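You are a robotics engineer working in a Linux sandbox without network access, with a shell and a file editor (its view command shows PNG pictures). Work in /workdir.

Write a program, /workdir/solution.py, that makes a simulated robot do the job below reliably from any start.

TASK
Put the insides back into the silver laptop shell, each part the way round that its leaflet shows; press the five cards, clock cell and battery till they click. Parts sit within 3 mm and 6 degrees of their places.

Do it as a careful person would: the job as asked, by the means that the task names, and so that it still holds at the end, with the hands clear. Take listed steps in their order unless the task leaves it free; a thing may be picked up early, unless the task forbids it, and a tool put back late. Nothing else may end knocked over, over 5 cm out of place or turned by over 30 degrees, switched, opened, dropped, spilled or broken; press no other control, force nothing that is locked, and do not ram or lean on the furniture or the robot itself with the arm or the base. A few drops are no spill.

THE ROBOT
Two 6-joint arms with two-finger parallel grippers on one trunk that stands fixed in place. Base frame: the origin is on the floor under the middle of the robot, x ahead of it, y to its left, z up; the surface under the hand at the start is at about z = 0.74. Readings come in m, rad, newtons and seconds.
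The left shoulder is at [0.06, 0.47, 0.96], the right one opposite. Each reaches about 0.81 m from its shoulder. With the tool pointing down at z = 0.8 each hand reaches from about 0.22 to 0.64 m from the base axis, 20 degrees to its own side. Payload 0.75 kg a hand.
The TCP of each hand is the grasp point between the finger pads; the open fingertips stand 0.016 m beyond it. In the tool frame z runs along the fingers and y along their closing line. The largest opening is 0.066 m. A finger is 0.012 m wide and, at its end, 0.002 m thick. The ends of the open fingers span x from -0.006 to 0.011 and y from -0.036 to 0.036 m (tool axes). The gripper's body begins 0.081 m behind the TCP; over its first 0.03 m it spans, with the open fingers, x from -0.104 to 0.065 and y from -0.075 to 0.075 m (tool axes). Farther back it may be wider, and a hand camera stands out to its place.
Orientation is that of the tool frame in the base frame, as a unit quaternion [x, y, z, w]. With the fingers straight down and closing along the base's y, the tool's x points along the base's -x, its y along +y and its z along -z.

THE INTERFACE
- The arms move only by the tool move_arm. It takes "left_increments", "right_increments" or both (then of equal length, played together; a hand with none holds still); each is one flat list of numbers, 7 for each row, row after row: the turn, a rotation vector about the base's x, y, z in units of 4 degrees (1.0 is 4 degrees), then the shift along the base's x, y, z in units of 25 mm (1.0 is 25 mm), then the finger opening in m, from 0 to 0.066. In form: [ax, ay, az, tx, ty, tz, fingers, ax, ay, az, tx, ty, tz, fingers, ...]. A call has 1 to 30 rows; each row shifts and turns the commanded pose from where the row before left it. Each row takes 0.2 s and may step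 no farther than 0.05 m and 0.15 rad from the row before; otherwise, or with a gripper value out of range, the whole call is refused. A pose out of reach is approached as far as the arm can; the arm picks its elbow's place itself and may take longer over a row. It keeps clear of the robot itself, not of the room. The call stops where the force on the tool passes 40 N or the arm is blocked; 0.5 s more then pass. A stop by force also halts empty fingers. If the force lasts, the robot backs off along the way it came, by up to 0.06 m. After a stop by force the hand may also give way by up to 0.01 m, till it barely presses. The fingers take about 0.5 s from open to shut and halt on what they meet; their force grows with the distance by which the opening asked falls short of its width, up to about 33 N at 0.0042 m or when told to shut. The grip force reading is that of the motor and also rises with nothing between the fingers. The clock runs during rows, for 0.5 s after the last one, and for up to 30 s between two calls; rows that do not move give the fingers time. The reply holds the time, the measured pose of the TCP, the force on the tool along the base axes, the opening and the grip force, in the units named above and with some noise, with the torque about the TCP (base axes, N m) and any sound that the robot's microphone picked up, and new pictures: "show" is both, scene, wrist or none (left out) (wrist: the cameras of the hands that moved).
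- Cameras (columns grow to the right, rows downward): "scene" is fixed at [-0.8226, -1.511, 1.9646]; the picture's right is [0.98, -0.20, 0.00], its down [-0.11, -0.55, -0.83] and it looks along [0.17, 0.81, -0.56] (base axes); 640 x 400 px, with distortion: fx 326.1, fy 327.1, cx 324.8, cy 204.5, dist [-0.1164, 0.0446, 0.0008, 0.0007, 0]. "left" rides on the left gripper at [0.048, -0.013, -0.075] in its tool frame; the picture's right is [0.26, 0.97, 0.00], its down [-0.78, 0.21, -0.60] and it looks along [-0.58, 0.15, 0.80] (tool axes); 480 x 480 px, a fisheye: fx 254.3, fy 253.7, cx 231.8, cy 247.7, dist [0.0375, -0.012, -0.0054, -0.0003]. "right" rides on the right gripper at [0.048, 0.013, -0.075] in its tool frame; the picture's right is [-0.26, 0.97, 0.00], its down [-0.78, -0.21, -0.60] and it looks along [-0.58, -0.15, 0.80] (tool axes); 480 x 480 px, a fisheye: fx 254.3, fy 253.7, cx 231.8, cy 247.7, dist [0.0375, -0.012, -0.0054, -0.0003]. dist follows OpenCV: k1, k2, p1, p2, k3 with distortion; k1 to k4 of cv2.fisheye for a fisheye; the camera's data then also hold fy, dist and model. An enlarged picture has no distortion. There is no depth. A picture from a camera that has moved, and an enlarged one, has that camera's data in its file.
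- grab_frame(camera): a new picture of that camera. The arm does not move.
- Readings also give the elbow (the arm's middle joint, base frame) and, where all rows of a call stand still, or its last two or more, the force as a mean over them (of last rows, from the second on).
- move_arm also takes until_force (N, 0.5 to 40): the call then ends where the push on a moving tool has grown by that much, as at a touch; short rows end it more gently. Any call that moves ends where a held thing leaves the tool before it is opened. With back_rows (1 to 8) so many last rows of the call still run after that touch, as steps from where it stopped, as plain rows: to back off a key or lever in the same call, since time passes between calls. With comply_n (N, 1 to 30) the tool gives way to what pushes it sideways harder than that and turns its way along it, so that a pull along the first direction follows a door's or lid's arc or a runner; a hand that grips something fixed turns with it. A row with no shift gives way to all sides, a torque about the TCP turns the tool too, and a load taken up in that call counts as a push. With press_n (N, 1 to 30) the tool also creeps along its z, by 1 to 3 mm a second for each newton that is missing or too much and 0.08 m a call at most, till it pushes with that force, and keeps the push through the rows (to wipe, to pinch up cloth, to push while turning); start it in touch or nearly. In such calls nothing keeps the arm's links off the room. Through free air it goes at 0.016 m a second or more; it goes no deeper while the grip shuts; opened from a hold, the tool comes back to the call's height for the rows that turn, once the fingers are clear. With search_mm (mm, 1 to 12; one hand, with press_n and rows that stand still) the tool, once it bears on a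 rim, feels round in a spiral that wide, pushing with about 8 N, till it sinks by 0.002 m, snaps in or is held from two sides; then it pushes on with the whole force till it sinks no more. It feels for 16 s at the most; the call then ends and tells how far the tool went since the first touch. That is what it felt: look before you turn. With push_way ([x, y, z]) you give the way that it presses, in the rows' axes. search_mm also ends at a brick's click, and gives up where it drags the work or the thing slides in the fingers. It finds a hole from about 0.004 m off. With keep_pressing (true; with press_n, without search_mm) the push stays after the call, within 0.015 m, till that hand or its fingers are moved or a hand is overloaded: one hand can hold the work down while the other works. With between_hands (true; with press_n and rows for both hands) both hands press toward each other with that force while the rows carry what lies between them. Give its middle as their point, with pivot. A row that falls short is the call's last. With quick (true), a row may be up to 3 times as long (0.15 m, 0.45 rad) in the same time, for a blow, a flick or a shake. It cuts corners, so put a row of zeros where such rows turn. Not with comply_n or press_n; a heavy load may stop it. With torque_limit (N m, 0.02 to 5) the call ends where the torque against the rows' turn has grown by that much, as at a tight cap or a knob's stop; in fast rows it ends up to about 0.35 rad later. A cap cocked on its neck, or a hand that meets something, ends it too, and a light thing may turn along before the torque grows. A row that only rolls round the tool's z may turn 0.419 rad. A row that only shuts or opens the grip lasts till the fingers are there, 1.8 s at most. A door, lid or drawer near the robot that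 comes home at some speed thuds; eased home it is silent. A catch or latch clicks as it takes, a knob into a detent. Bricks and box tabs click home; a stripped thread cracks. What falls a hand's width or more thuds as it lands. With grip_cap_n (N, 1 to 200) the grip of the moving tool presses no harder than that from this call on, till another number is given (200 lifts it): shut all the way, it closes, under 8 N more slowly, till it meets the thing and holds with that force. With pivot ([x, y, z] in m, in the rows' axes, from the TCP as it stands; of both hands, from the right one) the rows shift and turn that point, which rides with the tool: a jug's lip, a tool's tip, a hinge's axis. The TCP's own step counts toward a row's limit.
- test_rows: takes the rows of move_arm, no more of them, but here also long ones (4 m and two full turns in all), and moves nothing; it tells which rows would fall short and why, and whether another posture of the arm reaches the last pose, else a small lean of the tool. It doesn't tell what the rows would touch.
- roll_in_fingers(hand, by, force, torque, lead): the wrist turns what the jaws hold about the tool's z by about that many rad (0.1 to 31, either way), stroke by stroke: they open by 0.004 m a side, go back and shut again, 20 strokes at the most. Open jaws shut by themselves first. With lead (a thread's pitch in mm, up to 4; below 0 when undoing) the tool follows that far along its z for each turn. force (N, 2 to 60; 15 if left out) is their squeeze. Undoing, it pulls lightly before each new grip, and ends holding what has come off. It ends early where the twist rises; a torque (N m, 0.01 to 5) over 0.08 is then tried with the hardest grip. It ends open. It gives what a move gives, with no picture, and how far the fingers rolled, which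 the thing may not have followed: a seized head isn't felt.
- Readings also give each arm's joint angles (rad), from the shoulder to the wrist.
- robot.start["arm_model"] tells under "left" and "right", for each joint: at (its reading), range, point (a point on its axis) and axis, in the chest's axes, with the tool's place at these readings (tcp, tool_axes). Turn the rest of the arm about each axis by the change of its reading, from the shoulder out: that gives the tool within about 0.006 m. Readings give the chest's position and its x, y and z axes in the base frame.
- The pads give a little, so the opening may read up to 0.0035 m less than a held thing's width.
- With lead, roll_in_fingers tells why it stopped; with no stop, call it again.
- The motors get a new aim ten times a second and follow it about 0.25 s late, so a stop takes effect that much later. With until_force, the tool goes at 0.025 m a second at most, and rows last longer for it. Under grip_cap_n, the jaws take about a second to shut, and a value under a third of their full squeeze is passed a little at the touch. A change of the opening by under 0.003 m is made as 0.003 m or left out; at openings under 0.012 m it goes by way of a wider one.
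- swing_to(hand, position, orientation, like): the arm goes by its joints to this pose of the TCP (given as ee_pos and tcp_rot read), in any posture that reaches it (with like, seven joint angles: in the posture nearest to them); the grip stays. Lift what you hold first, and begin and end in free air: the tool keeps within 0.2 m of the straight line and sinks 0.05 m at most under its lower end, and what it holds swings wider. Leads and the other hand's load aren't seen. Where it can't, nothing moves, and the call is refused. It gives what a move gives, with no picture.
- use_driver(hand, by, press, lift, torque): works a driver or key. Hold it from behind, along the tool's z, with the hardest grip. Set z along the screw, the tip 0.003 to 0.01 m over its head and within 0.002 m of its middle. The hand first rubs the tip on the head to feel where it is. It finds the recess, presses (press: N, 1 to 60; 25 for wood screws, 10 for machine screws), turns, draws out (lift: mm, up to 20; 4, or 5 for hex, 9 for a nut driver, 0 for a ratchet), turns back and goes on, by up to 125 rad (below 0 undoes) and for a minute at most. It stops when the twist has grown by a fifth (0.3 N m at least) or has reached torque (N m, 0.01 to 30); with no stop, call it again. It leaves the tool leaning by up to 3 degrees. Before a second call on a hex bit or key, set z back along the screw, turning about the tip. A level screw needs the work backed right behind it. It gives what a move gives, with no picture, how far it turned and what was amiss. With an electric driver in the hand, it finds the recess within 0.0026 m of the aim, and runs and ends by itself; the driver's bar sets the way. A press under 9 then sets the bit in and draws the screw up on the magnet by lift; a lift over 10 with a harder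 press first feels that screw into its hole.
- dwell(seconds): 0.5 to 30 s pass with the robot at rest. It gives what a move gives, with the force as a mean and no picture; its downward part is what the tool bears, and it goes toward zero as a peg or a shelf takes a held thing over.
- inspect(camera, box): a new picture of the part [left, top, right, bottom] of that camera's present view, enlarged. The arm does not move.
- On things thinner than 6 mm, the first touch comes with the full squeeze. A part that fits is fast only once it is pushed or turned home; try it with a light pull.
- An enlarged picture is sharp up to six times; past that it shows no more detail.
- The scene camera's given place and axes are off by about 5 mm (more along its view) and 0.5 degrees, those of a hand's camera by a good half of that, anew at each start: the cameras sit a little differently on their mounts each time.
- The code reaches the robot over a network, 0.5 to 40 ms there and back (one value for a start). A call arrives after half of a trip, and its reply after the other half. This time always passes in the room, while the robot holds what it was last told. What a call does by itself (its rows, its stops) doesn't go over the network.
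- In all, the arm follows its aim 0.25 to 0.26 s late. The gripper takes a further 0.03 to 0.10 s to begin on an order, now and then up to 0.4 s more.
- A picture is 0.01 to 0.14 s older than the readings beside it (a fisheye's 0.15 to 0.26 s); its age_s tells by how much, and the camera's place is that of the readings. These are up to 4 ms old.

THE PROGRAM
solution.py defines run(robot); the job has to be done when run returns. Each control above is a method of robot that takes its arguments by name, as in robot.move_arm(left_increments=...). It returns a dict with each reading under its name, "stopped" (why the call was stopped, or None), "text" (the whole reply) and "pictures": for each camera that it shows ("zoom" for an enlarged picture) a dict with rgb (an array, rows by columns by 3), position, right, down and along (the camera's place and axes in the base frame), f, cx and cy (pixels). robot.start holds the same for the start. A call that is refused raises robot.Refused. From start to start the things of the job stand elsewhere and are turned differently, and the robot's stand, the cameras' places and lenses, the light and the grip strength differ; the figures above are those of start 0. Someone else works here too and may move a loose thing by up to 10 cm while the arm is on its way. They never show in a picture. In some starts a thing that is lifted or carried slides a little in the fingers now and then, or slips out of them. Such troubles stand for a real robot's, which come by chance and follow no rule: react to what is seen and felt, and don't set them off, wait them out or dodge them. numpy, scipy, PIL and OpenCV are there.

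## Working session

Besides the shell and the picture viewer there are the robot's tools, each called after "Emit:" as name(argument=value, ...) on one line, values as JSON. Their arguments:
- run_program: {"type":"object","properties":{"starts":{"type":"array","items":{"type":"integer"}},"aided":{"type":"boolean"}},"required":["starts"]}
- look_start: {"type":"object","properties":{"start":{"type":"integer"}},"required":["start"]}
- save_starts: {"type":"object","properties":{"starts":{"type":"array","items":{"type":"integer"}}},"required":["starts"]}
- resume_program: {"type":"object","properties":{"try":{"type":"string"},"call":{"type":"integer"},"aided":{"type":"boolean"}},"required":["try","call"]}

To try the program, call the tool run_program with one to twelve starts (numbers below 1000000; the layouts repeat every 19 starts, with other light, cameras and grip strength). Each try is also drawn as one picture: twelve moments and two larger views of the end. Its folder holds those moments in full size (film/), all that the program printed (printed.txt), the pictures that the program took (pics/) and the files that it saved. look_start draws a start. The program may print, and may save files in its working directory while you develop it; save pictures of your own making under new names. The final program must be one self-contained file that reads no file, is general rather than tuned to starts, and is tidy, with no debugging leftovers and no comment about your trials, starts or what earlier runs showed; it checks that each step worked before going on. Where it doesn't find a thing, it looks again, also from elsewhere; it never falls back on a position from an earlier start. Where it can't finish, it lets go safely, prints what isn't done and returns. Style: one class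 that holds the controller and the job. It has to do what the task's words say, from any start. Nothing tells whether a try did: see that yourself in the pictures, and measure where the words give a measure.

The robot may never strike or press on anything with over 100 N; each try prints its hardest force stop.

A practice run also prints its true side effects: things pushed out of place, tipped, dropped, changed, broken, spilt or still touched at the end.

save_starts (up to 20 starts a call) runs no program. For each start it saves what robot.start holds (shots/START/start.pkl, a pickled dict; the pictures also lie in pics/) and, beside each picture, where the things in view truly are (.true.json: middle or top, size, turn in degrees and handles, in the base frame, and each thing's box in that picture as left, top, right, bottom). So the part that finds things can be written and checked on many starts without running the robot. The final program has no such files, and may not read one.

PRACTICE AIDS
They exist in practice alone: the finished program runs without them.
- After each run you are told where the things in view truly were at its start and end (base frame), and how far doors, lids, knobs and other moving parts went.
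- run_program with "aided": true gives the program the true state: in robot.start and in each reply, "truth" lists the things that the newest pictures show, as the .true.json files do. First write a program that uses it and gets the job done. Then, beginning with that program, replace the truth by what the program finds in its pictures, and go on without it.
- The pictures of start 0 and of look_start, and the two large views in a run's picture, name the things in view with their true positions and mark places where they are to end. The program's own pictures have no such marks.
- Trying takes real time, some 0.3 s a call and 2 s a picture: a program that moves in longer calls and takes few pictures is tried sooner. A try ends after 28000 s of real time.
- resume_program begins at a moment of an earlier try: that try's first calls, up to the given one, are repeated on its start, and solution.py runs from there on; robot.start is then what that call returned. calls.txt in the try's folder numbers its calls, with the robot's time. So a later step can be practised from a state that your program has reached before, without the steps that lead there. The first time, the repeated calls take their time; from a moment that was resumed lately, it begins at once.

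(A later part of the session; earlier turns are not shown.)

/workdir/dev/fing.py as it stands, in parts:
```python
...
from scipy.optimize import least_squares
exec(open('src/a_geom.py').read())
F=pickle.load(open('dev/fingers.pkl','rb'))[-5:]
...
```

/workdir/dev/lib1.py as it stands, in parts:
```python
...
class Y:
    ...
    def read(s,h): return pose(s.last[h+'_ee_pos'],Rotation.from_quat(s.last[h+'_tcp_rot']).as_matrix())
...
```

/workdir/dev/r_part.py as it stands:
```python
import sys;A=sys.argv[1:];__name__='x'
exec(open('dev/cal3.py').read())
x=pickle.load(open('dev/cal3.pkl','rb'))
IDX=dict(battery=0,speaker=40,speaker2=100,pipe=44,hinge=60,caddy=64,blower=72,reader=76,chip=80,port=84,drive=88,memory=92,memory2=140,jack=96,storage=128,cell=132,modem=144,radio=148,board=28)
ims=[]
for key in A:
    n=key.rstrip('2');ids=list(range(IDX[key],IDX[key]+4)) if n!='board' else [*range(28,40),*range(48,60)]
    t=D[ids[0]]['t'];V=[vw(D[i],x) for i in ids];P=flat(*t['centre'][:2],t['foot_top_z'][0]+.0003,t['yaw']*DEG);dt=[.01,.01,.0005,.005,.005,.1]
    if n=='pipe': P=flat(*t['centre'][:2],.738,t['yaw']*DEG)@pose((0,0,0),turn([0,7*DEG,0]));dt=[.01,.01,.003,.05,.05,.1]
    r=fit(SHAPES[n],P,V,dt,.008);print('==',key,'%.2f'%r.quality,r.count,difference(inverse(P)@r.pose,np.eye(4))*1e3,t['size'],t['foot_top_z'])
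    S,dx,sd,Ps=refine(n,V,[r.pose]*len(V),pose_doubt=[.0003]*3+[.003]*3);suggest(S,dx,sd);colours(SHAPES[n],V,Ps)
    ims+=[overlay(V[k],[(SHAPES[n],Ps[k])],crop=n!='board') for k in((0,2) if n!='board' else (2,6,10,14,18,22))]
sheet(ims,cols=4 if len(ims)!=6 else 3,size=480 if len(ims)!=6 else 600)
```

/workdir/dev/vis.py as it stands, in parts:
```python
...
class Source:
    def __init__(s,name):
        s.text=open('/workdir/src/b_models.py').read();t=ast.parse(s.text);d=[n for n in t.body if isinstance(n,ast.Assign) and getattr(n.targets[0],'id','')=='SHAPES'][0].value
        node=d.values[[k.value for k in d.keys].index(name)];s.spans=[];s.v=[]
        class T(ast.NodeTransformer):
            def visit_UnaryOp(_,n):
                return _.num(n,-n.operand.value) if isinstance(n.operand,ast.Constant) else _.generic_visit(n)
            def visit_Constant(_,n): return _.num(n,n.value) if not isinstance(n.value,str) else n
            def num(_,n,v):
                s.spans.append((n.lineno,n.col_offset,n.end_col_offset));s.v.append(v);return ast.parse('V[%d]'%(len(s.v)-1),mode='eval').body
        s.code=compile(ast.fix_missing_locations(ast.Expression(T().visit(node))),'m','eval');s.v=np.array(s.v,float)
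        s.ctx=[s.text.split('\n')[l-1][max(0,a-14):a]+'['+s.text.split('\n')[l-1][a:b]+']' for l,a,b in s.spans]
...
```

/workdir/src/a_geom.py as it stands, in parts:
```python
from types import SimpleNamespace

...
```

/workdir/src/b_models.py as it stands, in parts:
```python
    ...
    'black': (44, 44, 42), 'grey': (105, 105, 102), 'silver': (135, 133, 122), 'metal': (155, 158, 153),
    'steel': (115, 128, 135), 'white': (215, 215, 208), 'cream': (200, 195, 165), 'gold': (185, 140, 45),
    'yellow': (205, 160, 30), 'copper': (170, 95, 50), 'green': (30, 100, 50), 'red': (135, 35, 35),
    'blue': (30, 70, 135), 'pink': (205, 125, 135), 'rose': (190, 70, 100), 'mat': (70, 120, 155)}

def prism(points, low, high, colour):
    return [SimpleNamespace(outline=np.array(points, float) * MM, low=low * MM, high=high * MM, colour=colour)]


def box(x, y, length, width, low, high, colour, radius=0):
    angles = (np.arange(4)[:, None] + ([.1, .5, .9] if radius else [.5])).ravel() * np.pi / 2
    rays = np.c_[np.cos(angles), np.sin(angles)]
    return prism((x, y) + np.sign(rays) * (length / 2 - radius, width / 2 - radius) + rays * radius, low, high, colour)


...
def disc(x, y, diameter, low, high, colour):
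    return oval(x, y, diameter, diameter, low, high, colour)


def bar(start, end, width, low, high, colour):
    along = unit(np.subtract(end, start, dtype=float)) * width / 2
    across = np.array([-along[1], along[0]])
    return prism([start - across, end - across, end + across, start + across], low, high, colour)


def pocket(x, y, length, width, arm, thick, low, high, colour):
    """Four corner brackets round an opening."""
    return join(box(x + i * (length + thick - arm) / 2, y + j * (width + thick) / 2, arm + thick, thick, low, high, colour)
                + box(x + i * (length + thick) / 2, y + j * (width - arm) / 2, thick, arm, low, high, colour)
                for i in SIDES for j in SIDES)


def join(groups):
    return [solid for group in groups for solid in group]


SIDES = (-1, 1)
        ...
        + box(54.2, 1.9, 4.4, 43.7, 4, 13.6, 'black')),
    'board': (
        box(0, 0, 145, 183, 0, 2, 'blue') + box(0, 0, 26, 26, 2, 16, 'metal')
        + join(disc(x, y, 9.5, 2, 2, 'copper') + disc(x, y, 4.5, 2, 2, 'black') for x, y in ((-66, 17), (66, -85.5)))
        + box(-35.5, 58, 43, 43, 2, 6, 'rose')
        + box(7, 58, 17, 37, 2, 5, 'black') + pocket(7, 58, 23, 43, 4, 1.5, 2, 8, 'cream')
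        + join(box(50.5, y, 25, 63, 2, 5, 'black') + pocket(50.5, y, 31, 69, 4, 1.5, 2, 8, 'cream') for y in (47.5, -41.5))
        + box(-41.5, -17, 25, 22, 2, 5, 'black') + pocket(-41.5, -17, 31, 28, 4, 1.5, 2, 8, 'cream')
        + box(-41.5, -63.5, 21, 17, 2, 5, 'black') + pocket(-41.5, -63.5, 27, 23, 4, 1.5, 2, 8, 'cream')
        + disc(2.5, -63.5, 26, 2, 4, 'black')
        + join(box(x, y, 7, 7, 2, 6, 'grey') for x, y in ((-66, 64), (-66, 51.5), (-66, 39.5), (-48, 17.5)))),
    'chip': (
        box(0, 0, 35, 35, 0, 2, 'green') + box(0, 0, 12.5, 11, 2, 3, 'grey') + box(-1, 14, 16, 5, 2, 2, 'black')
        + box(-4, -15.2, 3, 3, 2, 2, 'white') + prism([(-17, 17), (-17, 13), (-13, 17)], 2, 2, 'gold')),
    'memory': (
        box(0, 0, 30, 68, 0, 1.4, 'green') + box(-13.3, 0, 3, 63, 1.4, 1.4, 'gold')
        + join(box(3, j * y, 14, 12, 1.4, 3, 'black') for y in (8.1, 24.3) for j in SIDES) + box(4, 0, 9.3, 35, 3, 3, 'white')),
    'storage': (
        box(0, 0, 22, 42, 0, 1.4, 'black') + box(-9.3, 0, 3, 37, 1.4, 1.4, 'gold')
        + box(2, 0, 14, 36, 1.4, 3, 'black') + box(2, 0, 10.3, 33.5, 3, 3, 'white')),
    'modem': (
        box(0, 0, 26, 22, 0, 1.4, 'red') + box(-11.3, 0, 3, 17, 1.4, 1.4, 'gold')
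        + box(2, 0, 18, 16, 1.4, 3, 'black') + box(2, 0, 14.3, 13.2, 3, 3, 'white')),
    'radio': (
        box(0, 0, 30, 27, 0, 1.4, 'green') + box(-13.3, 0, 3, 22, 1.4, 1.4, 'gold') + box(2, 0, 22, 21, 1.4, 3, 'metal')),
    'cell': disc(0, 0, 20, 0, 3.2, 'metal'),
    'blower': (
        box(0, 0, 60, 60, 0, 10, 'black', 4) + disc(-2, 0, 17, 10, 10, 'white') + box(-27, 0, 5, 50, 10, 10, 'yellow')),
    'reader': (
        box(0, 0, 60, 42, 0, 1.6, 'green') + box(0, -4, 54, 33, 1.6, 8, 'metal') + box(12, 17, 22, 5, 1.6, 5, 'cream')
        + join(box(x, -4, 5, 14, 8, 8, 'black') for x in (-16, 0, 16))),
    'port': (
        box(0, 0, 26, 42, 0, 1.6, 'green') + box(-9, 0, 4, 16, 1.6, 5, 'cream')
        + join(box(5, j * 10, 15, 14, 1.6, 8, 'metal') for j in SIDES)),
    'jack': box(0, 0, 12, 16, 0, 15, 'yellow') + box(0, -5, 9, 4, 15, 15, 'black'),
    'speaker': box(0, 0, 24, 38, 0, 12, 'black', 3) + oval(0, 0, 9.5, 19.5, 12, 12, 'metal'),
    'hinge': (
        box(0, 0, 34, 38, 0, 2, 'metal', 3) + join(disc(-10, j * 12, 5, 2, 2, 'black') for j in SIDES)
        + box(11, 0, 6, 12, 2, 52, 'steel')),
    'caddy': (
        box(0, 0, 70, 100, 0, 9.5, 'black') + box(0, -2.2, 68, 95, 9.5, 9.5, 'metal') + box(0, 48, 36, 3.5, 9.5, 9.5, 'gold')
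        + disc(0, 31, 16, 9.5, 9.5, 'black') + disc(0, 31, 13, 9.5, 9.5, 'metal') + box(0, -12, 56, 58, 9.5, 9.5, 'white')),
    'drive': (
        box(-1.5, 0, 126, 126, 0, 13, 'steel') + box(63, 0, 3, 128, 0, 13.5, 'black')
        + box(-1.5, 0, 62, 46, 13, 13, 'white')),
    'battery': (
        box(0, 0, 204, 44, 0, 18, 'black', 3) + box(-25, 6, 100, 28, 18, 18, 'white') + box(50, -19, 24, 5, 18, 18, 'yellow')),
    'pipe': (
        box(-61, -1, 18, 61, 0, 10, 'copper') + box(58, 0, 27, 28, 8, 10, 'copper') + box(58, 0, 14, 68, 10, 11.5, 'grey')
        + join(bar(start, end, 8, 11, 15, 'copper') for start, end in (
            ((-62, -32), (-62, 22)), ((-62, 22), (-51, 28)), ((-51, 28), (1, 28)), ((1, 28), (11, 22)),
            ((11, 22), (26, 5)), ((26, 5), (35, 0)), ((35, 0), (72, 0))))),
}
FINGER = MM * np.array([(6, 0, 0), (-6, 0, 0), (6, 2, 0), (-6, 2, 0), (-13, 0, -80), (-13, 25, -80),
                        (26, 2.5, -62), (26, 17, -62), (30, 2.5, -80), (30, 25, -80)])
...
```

```bash
cd /workdir; python3 - <<'E'
s=open('src/b_models.py').read()
a=s.index("    'chip': (");b=s.index("FINGER = ")
s=s[:a]+'''    'chip': (
        box(0, 0, 35, 35, 0, 1.4, 'green') + box(0, 0, 12.5, 11, 1.4, 1.8, 'grey') + box(-1, 14, 16, 5, 1.4, 1.4, 'grey')
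        + box(-4, -15.2, 3, 3, 1.4, 1.4, 'white') + prism([(-16.8, 16.8), (-16.8, 14), (-14, 16.8)], 1.4, 1.4, 'gold')),
    'memory': (
        box(0, 0, 30, 68, 0, 1.4, 'green') + box(-13.3, 0, 3, 63, 1.4, 1.4, 'gold')
        + join(box(3, j * y, 13.8, 12, 1.4, 2.8, 'black') for y in (8, 24) for j in SIDES) + box(4, 0, 9.1, 34.2, 2.8, 2.8, 'white')),
    'storage': (
        box(0, 0, 22, 42, 0, 1.4, 'black') + box(-9.3, 0, 3, 37, 1.4, 1.4, 'gold')
        + box(2, 0, 14, 36, 1.4, 3, 'black') + box(2, 0, 10.1, 33.1, 3, 3, 'white')),
    'modem': (
        box(0, 0, 26, 22, 0, 1.4, 'red') + box(-11.3, 0, 3, 17, 1.4, 1.4, 'gold')
        + box(2, 0, 18, 16, 1.4, 3, 'black') + box(2, 0, 14.1, 13.2, 3, 3, 'white')),
    'radio': (
        box(0, 0, 30, 27, 0, 1.4, 'green') + box(-13.3, 0, 3, 22, 1.4, 1.4, 'gold') + box(2, 0, 21.8, 20.8, 1.4, 3, 'metal')),
    'cell': disc(0, 0, 20, 0, 3.2, 'metal'),
    'blower': (
        box(0, 0, 60, 60, 0, 10, 'black', 5) + disc(-2, 0, 17.3, 10, 10, 'white') + box(-27, 0, 5, 50.4, 10, 10, 'yellow')),
    'reader': (
        box(0, 0, 60, 42, 0, 1.4, 'green') + box(0, -4, 53.8, 32.8, 1.4, 8, 'metal') + box(12, 16.8, 22, 4.8, 1.4, 4.4, 'cream')
        + join(box(x, -4, 4.8, 13.8, 8, 8, 'black') for x in (-16, 0, 16))),
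    'port': (
        box(0, 0, 26, 42, 0, 1.4, 'green') + box(-9, 0, 4, 16, 1.4, 4.2, 'cream')
        + join(box(5, j * 10, 15, 14, 1.4, 8, 'metal') for j in SIDES)),
    'jack': box(0, 0, 12, 16, 0, 14.4, 'yellow', 1) + box(0, -5, 9, 3.9, 15, 15, 'black'),
    'speaker': box(0, 0, 24, 38, 0, 11.4, 'black', 3.3) + box(0, 0, 9.5, 19.5, 12.3, 12.3, 'metal', 4.7),
    'hinge': (
        box(0, 0, 34, 38, 0, 2, 'brass', 3) + join(disc(-10, j * 12, 5, 2, 2, 'black') for j in SIDES)
        + box(11.5, 0, 6, 12, 8, 51, 'steel') + box(0, 0, 3, 10, 2, 13, 'brass') + box(-5, 0, 7, 7, 5, 11, 'brass')),
    'caddy': (
        box(0, 0, 70, 100, 0, 9, 'black') + box(0, -2, 69, 95.2, 9.4, 9.4, 'metal') + box(0, 48, 36, 3.2, 9, 9, 'gold')
        + disc(0, 31, 15.7, 9.4, 9.4, 'grey') + disc(0, 31, 12.8, 9.4, 9.4, 'metal') + box(0, -12, 56, 58, 9.4, 9.4, 'white')),
    'drive': (
        box(-1.3, 0, 126, 125.5, 0, 13, 'steel') + box(63, 0, 2.8, 128, 0, 13.5, 'black')
        + box(-3.4, 0, 62, 46, 13, 13, 'white')),
    'battery': (
        box(0, 0, 204, 44, 0, 17.3, 'black', 3.3) + box(-30, 1, 98, 29, 18, 18, 'white') + box(50, -18, 24, 5, 18, 18, 'yellow')),
    'pipe': (
        box(-60, -1, 15, 60, 0, 11, 'copper') + box(56, 0, 27.5, 28, 8, 10, 'copper') + box(56, 0, 14, 66.5, 10, 11, 'metal')
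        + join(disc(56, j * 28, 5, 11, 11, 'black') for j in SIDES)
        + join(bar(start, end, 7.7, 11, 14.6, 'copper') for start, end in pairwise(
            ((-60, -31), (-60, 21), (-51, 28), (0, 28), (10, 22), (24, 4.5), (34, 0), (70, 0))))),
}
'''+s[b:]
s=s.replace("'blue': (30, 70, 135)","'brass': (150, 145, 115), 'blue': (30, 70, 135)").replace("'green': (30, 100, 50), 'red': (135, 35, 35)","'green': (52, 95, 58), 'red': (125, 52, 47)").replace("'steel': (115, 128, 135)","'steel': (140, 148, 148)").replace("'gold': (185, 140, 45)","'gold': (160, 128, 55)").replace("'yellow': (205, 160, 30)","'yellow': (210, 170, 52)").replace("'cream': (200, 195, 165)","'cream': (195, 190, 160)").replace("'white': (215, 215, 208)","'white': (205, 207, 197)").replace("'copper': (170, 95, 50)","'copper': (160, 98, 55)")
open('src/b_models.py','w').write(s)
s=open('src/a_geom.py').read()
s=s.replace("from types import","from itertools import pairwise\nfrom types import")
open('src/a_geom.py','w').write(s)
E
python3 --version; python3 dev/r_part.py battery pipe hinge chip| cut -c1-400; cp /tmp/a.png /tmp/b.png;  python3 dev/r_part.py board
```

```text
Python 3.13.15
== battery 0.82 1778 [-4.17 -5.22 -0.38 -0.19  0.43 10.26] [0.204, 0.044, 0.018] [0.74, 0.758]
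box(0→0.6?, 0→0.2?, 204→203.6?, 44→43.6, 0→0.6?, 17.3→16.5?, 'black', 3.3→3.7?) + box(-30→-30.9?, 1→0.4?, 98→97.6?, 29→28.3, 18, 18→18.6?, 'white') + box(50→50.3?, -18→-17.6?, 24→24.7?, 5, 18, 18→18.7?, 'yellow')),
   ('black', 'side') [19 30 37] [19 47];   ('black', 'top') [43 44 41] [37 49];   ('white', 'top') [189 194 187] [183 212];   ('yellow', 'top') [222 186  57] [143 170];
== pipe 0.67 1952 [-3.3  -7.07 -0.03  5.75 -0.51 14.51] [0.136, 0.066, 0.016] [0.729, 0.763]
box(-60→-58.8, -1→-0.8?, 15, 60→59.6?, 0, 11→12.2?, 'copper') + box(56→56.1?, 0→0.2, 27.5→28.0?, 28, 8→7.5?, 10→10.6?, 'copper') + box(56, 0, 14→13.7, 66.5→66.0?, 10→9.7?, 11→11.8, 'metal')
+ join(disc(56→56.1?, j * 28→27.3, 5→4.4?, 11, 11→11.4?, 'black') for j in SIDES)
+ join(bar(start, end, 7.7, 11→10.8?, 14.6→14.1, 'copper') for start, end in pairwise(
((-60→-59.5?, -31→-30.4?), (-60→-58.6?, 21→20.8?), (-51→-50.9?, 28), (0→-0.6?, 28→27.7), (10→9.1?, 22→21.3?), (24→23.1?, 4.5→4.1?), (34, 0), (70→69.0?, 0))))),
   ('black', 'top') [37 48 55] [40 54];   ('copper', 'side') [115  65  38] [33 91];   ('copper', 'top') [156  94  54] [ 64 133];   ('metal', 'side') [37 48 50] [45 45];   ('metal', 'top') [148 157 154] [132 171];
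== hinge 0.50 1062 [ 6.27 -6.26  1.19 -1.24 -1.43  6.88] [0.034, 0.038, 0.052] [0.74, 0.792]
box(0→-0.2?, 0, 34, 38→37.8, 0→0.3?, 2→2.3, 'brass', 3→3.1) + join(disc(-10→-10.2?, j * 12, 5, 2, 2→2.3?, 'black') for j in SIDES)
+ box(11.5, 0, 6, 12→11.8, 8, 51, 'steel') + box(0→0.2?, 0→-0.3, 3, 10→10.5?, 2→1.8?, 13→12.6?, 'brass') + box(-5→-4.9?, 0→0.2, 7, 7→6.8?, 5→5.3?, 11, 'brass')),
   ('black', 'top') [30 45 52] [39 58];   ('brass', 'side') [80 75 77] [ 51 128];   ('brass', 'top') [136 131  98] [ 68 142];   ('steel', 'side') [60 75 84] [58 90];   ('steel', 'top') [108 110  96] [101 117];
== chip 0.45 1502 [-0.35  3.62  1.33  0.09 -0.51 13.66] [0.035, 0.035, 0.004] [0.753, 0.757]
box(0, 0, 35→34.7, 35→34.7, 0→0.5, 1.4→1.8, 'green') + box(0, 0, 12.5, 11, 1.4→1.6, 1.8→2.0, 'grey') + box(-1, 14→13.9, 16→13.6, 5→4.2, 1.4, 1.4→2.0, 'grey')
+ box(-4, -15.2→-15.0, 3, 3, 1.4, 1.4→1.9, 'white') + prism([(-16.8, 16.8→16.6?), (-16.8, 14→14.4?), (-14→-14.4?, 16.8)], 1.4, 1.4→1.9, 'gold')),
   ('gold', 'top') [148 133  56] [105 187];   ('green', 'side') [77 55 53] [53 71];   ('green', 'top') [47 81 46] [54 65];   ('grey', 'top') [49 60 51] [ 19 112];   ('white', 'top') [148 143 129] [124 174];
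== board 0.48 5474 [-0.13 -7.21 -0.49 -1.5   0.53  8.45] [0.145, 0.183, 0.016] [0.74, 0.756]
box(0, 0→-0.3, 145→145.1, 183→183.4, 0→-0.3?, 2→1.8, 'blue') + box(0→-1.5, 0→-0.3, 26→22.6, 26→25.7, 2, 16→15.8, 'metal')
+ join(disc(x, y, 9.5→9.1, 2, 2, 'copper') + disc(x, y, 4.5→4.8, 2, 2, 'black') for x, y in ((-66→-65.5, 17→17.3), (66, -85.5→-85.1)))
+ box(-35.5, 58→57.4, 43→42.2, 43→42.2, 2, 6→5.1, 'rose')
+ box(7→6.7, 58→57.4, 17, 37, 2→2.3, 5, 'black') + pocket(7→6.8, 58→57.4, 23, 43, 4, 1.5→2.2, 2, 8→7.9, 'cream')
+ join(box(50.5→49.9, y, 25, 63→63.2, 2→2.5, 5, 'black') + pocket(50.5→49.9, y, 31→30.8, 69, 4, 1.5→2.3, 2, 8→7.7, 'cream') for y in (47.5, -41.5→-40.9))
+ box(-41.5, -17→-16.8, 25, 22, 2, 5, 'black') + pocket(-41.5, -17→-16.8, 31, 28, 4, 1.5→2.2, 2→2.1, 8, 'cream')
+ box(-41.5, -63.5→-62.9, 21, 17, 2, 5→5.1, 'black') + pocket(-41.5→-41.4, -63.5→-62.9, 27, 23, 4→4.1, 1.5→2.1, 2→2.2?, 8, 'cream')
+ disc(2.5→2.8, -63.5→-63.0, 26, 2, 4→4.5?, 'black')
+ join(box(x, y, 7→6.7, 7→6.8, 2, 6→5.1, 'grey') for x, y in ((-66→-65.5, 64→63.4), (-66→-65.5, 51.5), (-66→-65.5, 39.5), (-48→-47.5, 17.5→17.3)))),
   ('black', 'side') [11 16 20] [ 8 61];   ('black', 'top') [58 63 62] [ 40 206];   ('blue', 'side') [50 69 81] [66 67];   ('blue', 'top') [ 58  87 123] [ 68 111];   ('copper', 'top') [158 110  82] [ 96 161];   ('cream', 'side') [66 69 63] [ 49 142];   ('cream', 'top') [160 158 128] [ 60 181];   ('grey', 'side') [36 40 46] [33 55];   ('grey', 'top') [107 107 100] [ 82 122];   ('metal', 'side') [11 19 26] [ 8 43];   ('metal', 'top') [21 22 20] [13 31];   ('rose', 'side') [47 29 46] [32 49];   ('rose', 'top') [143  60  81] [ 72 107];
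```

View /tmp/a.png

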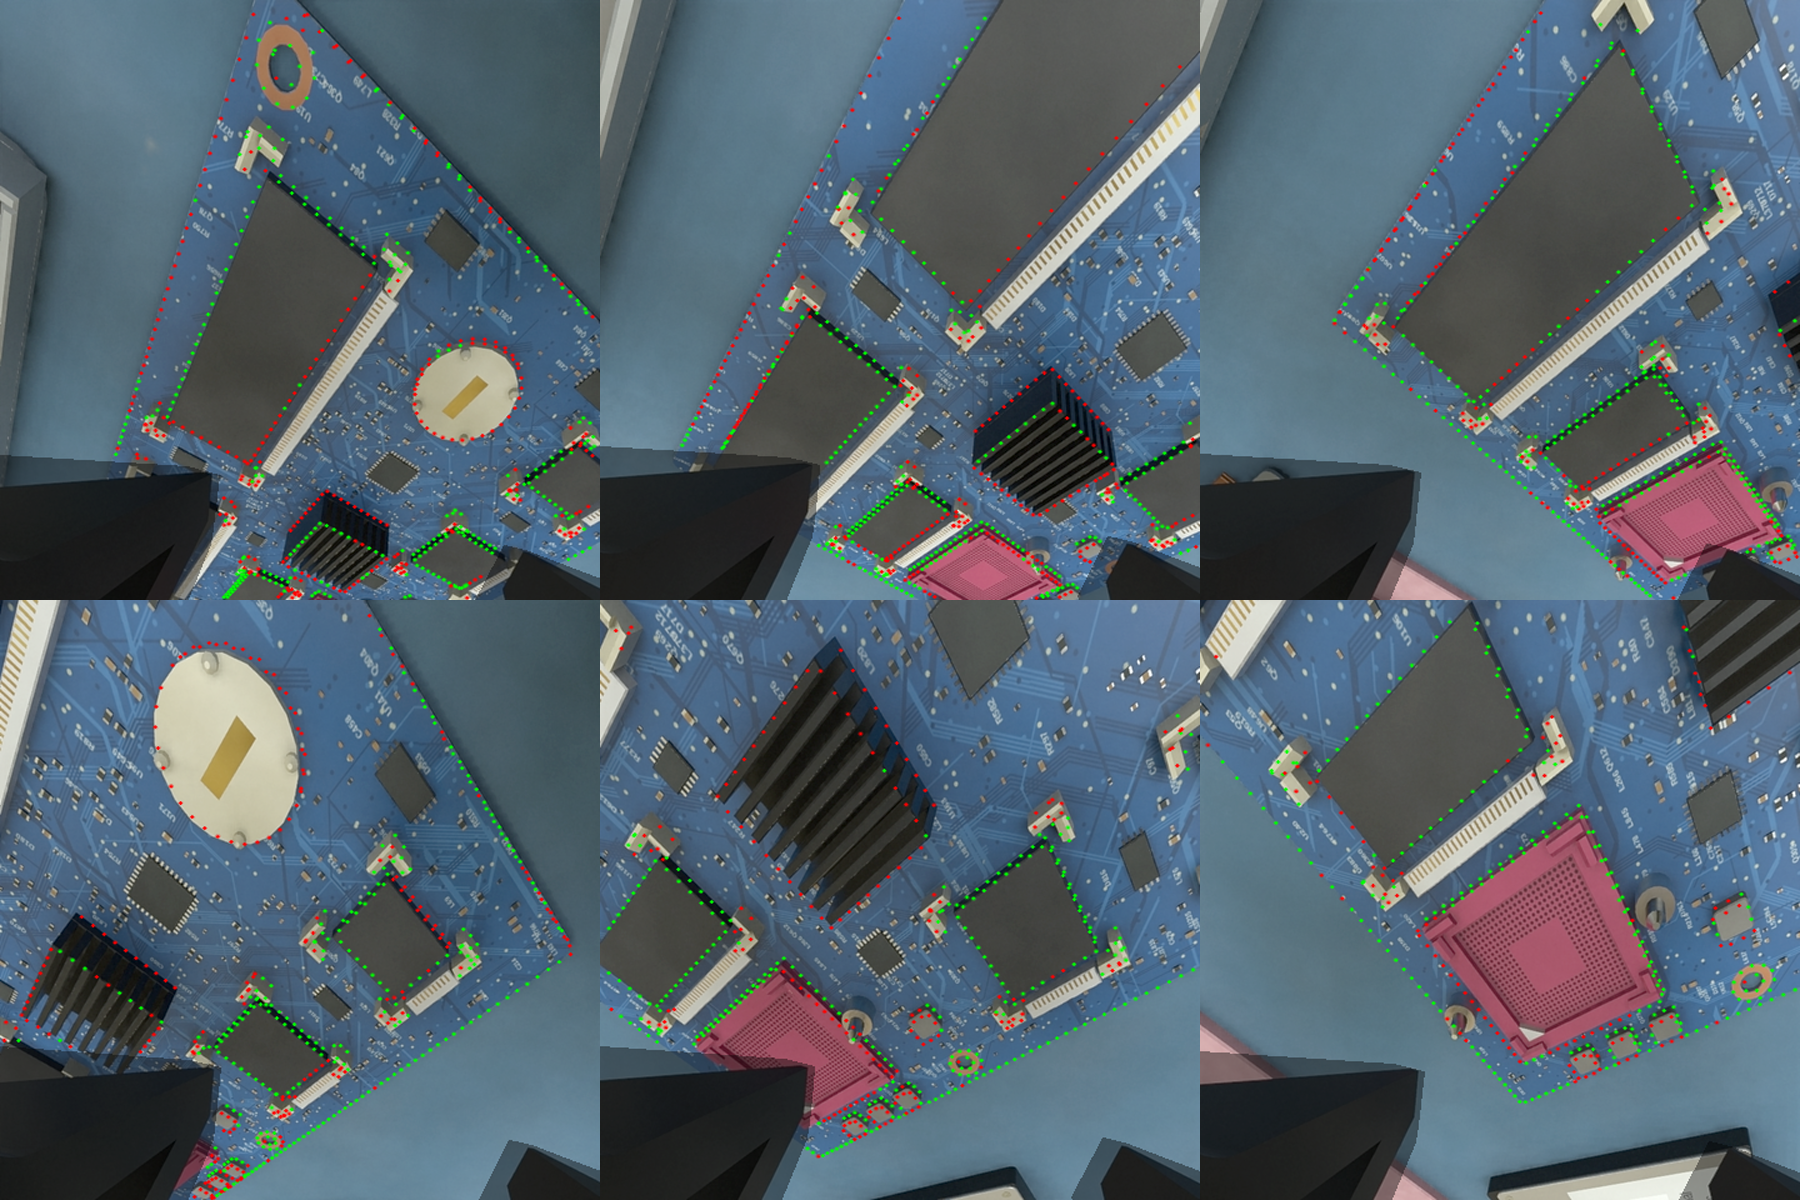

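```bash
cd /workdir; python3 - <<'E'
s=open('src/b_models.py').read()
a=s.index("    'board': (");b=s.index("    'chip': (")
s=s[:a]+'''    'board': (
        box(0, 0, 145, 183, 0, 1.8, 'blue') + box(0, 0, 26, 26, 1.8, 16, 'soot')
        + join(disc(x, y, 9.1, 1.8, 1.8, 'copper') + disc(x, y, 4.6, 1.8, 1.8, 'blue') for x, y in ((-65.5, 17.2), (65.5, -85)))
        + box(-35.5, 57.4, 42.2, 42.2, 1.8, 5.1, 'rose') + pocket(-35.5, 57.4, 36.2, 36.2, 4, 2.2, 5.1, 8, 'rose')
        + join(disc(-35.5, 57.4 + j * 27.3, 7, 1.8, 9, 'grey') + disc(-35.5, 57.4 + j * 27.3, 3, 9, 15, 'grey') for j in SIDES)
        + join(box(x, y, length - 5, width - 5, 1.8, 5, 'black') + pocket(x, y, length + 1, width + 1, 3.5, 2.2, 1.8, 8, 'cream')
               + box(x - length / 2 - 2.6, y, 4, width - 6, 1.8, 6, 'white') for x, y, length, width in (
                   (6.7, 57.4, 22, 42), (50, 47.5, 30, 68), (50, -41, 30, 68), (-41.5, -16.8, 30, 27), (-41.5, -63, 26, 22)))
        + disc(2.7, -63, 25, 1.8, 4.5, 'cream') + box(2.7, -63, 4, 12, 4.5, 4.5, 'gold')
        + join(box(x, y, 6.8, 6.8, 1.8, 5.1, 'grey') for x, y in ((-65.5, 63.5), (-65.5, 51.5), (-65.5, 39.5), (-47.5, 17.3)))),
'''+s[b:]
s=s.replace("'blue': (30, 70, 135)","'blue': (52, 82, 120), 'soot': (20, 21, 20)").replace("'rose': (190, 70, 100)","'rose': (145, 60, 82)")
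s=s.replace("""box(0, 0, 204, 44, 0, 17.3, 'black', 3.3) + box(-30, 1, 98, 29, 18, 18, 'white') + box(50, -18, 24, 5, 18, 18, 'yellow')""","""box(0, 0, 204, 44, 0, 16.6, 'black', 3.7) + box(-31, 0, 97.6, 28.3, 18, 18, 'white') + box(50, -17.8, 24.5, 5, 18, 18, 'yellow')""")
a=s.index("    'pipe': (");b=s.index("FINGER = ")
s=s[:a]+'''    'pipe': (
        box(-59, -1, 15, 60, 0, 11.5, 'copper') + box(56, 0, 28, 28, 7.5, 10.5, 'copper') + box(56, 0, 13.7, 66, 10.5, 11.8, 'metal')
        + join(disc(56, j * 27.3, 4.4, 11.8, 11.8, 'black') for j in SIDES)
        + join(bar(start, end, 7.7, 11.5, 14.2, 'copper') for start, end in pairwise(
            ((-59, -30.4), (-59, 20.8), (-51, 28), (-.6, 28), (9.1, 21.3), (23.1, 4.1), (34, 0), (69, 0))))),
}
'''+s[b:]
s=s.replace("""box(0, 0, 35, 35, 0, 1.4, 'green') + box(0, 0, 12.5, 11, 1.4, 1.8, 'grey') + box(-1, 14, 16, 5, 1.4, 1.4, 'grey')""","""box(0, 0, 34.8, 34.8, 0, 1.4, 'green') + box(0, 0, 12.5, 11, 1.4, 1.6, 'grey') + box(-1, 14, 14, 4.2, 1.4, 1.4, 'grey')""").replace("(-16.8, 16.8), (-16.8, 14), (-14, 16.8)","(-16.7, 16.7), (-16.7, 14.2), (-14.2, 16.7)")
open('src/b_models.py','w').write(s)
E
python3 dev/r_part.py board
```

```text
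== board 0.73 10336 [ 0.05 -7.14 -0.52 -0.27 -0.12  6.88] [0.145, 0.183, 0.016] [0.74, 0.756]
box(0, 0→-0.2, 145→145.3, 183→183.5, 0, 1.8, 'blue') + box(0→0.1, 0→-0.2, 26, 26→25.7, 1.8→1.9, 16→15.8, 'soot')
+ join(disc(x, y, 9.1, 1.8, 1.8→2.0, 'copper') + disc(x, y, 4.6, 1.8, 1.8→2.0?, 'blue') for x, y in ((-65.5, 17.2→17.3), (65.5→65.8, -85)))
+ box(-35.5, 57.4, 42.2, 42.2, 1.8→2.2, 5.1, 'rose') + pocket(-35.5, 57.4, 36.2, 36.2, 4→5.2, 2.2, 5.1, 8→7.2, 'rose')
+ join(disc(-35.5, 57.4 + j * 27.3→27.1, 7→8.1, 1.8→2.0, 9→8.2, 'grey') + disc(-35.5→-35.7, 57.4→57.6 + j * 27.3→26.8, 3→2.8?, 9→8.1?, 15, 'grey') for j in SIDES)
+ join(box(x, y, length - 5, width - 5→4.5, 1.8→2.0, 5→5.2, 'black') + pocket(x, y, length + 1→0.6, width + 1, 3.5→3.9, 2.2→2.4, 1.8→2.2, 8, 'cream')
+ box(x - length / 2 - 2.6, y, 4→4.4, width - 6→8.4, 1.8→2.0, 6→5.7, 'white') for x, y, length, width in (
(6.7, 57.4, 22, 42→41.6), (50→49.8, 47.5, 30, 68→67.7), (50→49.8, -41→-40.8, 30, 68→67.7), (-41.5, -16.8, 30, 27→26.5), (-41.5, -63, 26, 22→21.6)))
+ disc(2.7, -63, 25→25.3, 1.8→2.0, 4.5, 'cream') + box(2.7, -63→-62.9, 4→3.8, 12→11.8?, 4.5, 4.5, 'gold')
+ join(box(x, y, 6.8, 6.8, 1.8→2.0, 5.1→5.0, 'grey') for x, y in ((-65.5, 63.5), (-65.5, 51.5), (-65.5, 39.5→39.4), (-47.5, 17.3)))),
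   ('black', 'side') [ 9 13 19] [ 7 20];   ('black', 'top') [56 58 56] [40 69];   ('blue', 'side') [48 65 78] [64 64];   ('blue', 'top') [ 55  85 110] [ 60 105];   ('copper', 'top') [160 110  79] [ 96 162];   ('cream', 'side') [63 66 62] [47 96];   ('cream', 'top') [169 166 136] [121 187];   ('gold', 'top') [213 185  88] [101 235];   ('grey', 'side') [32 39 46] [28 69];   ('grey', 'top') [108 106  98] [ 78 135];   ('rose', 'side') [91 28 47] [32 98];   ('rose', 'top') [146  64  87] [ 81 123];   ('soot', 'side') [11 20 26] [ 8 43];   ('soot', 'top') [20 21 19] [15 32];   ('white', 'side') [55 62 71] [45 78];   ('white', 'top') [200 203 183] [151 225];
```

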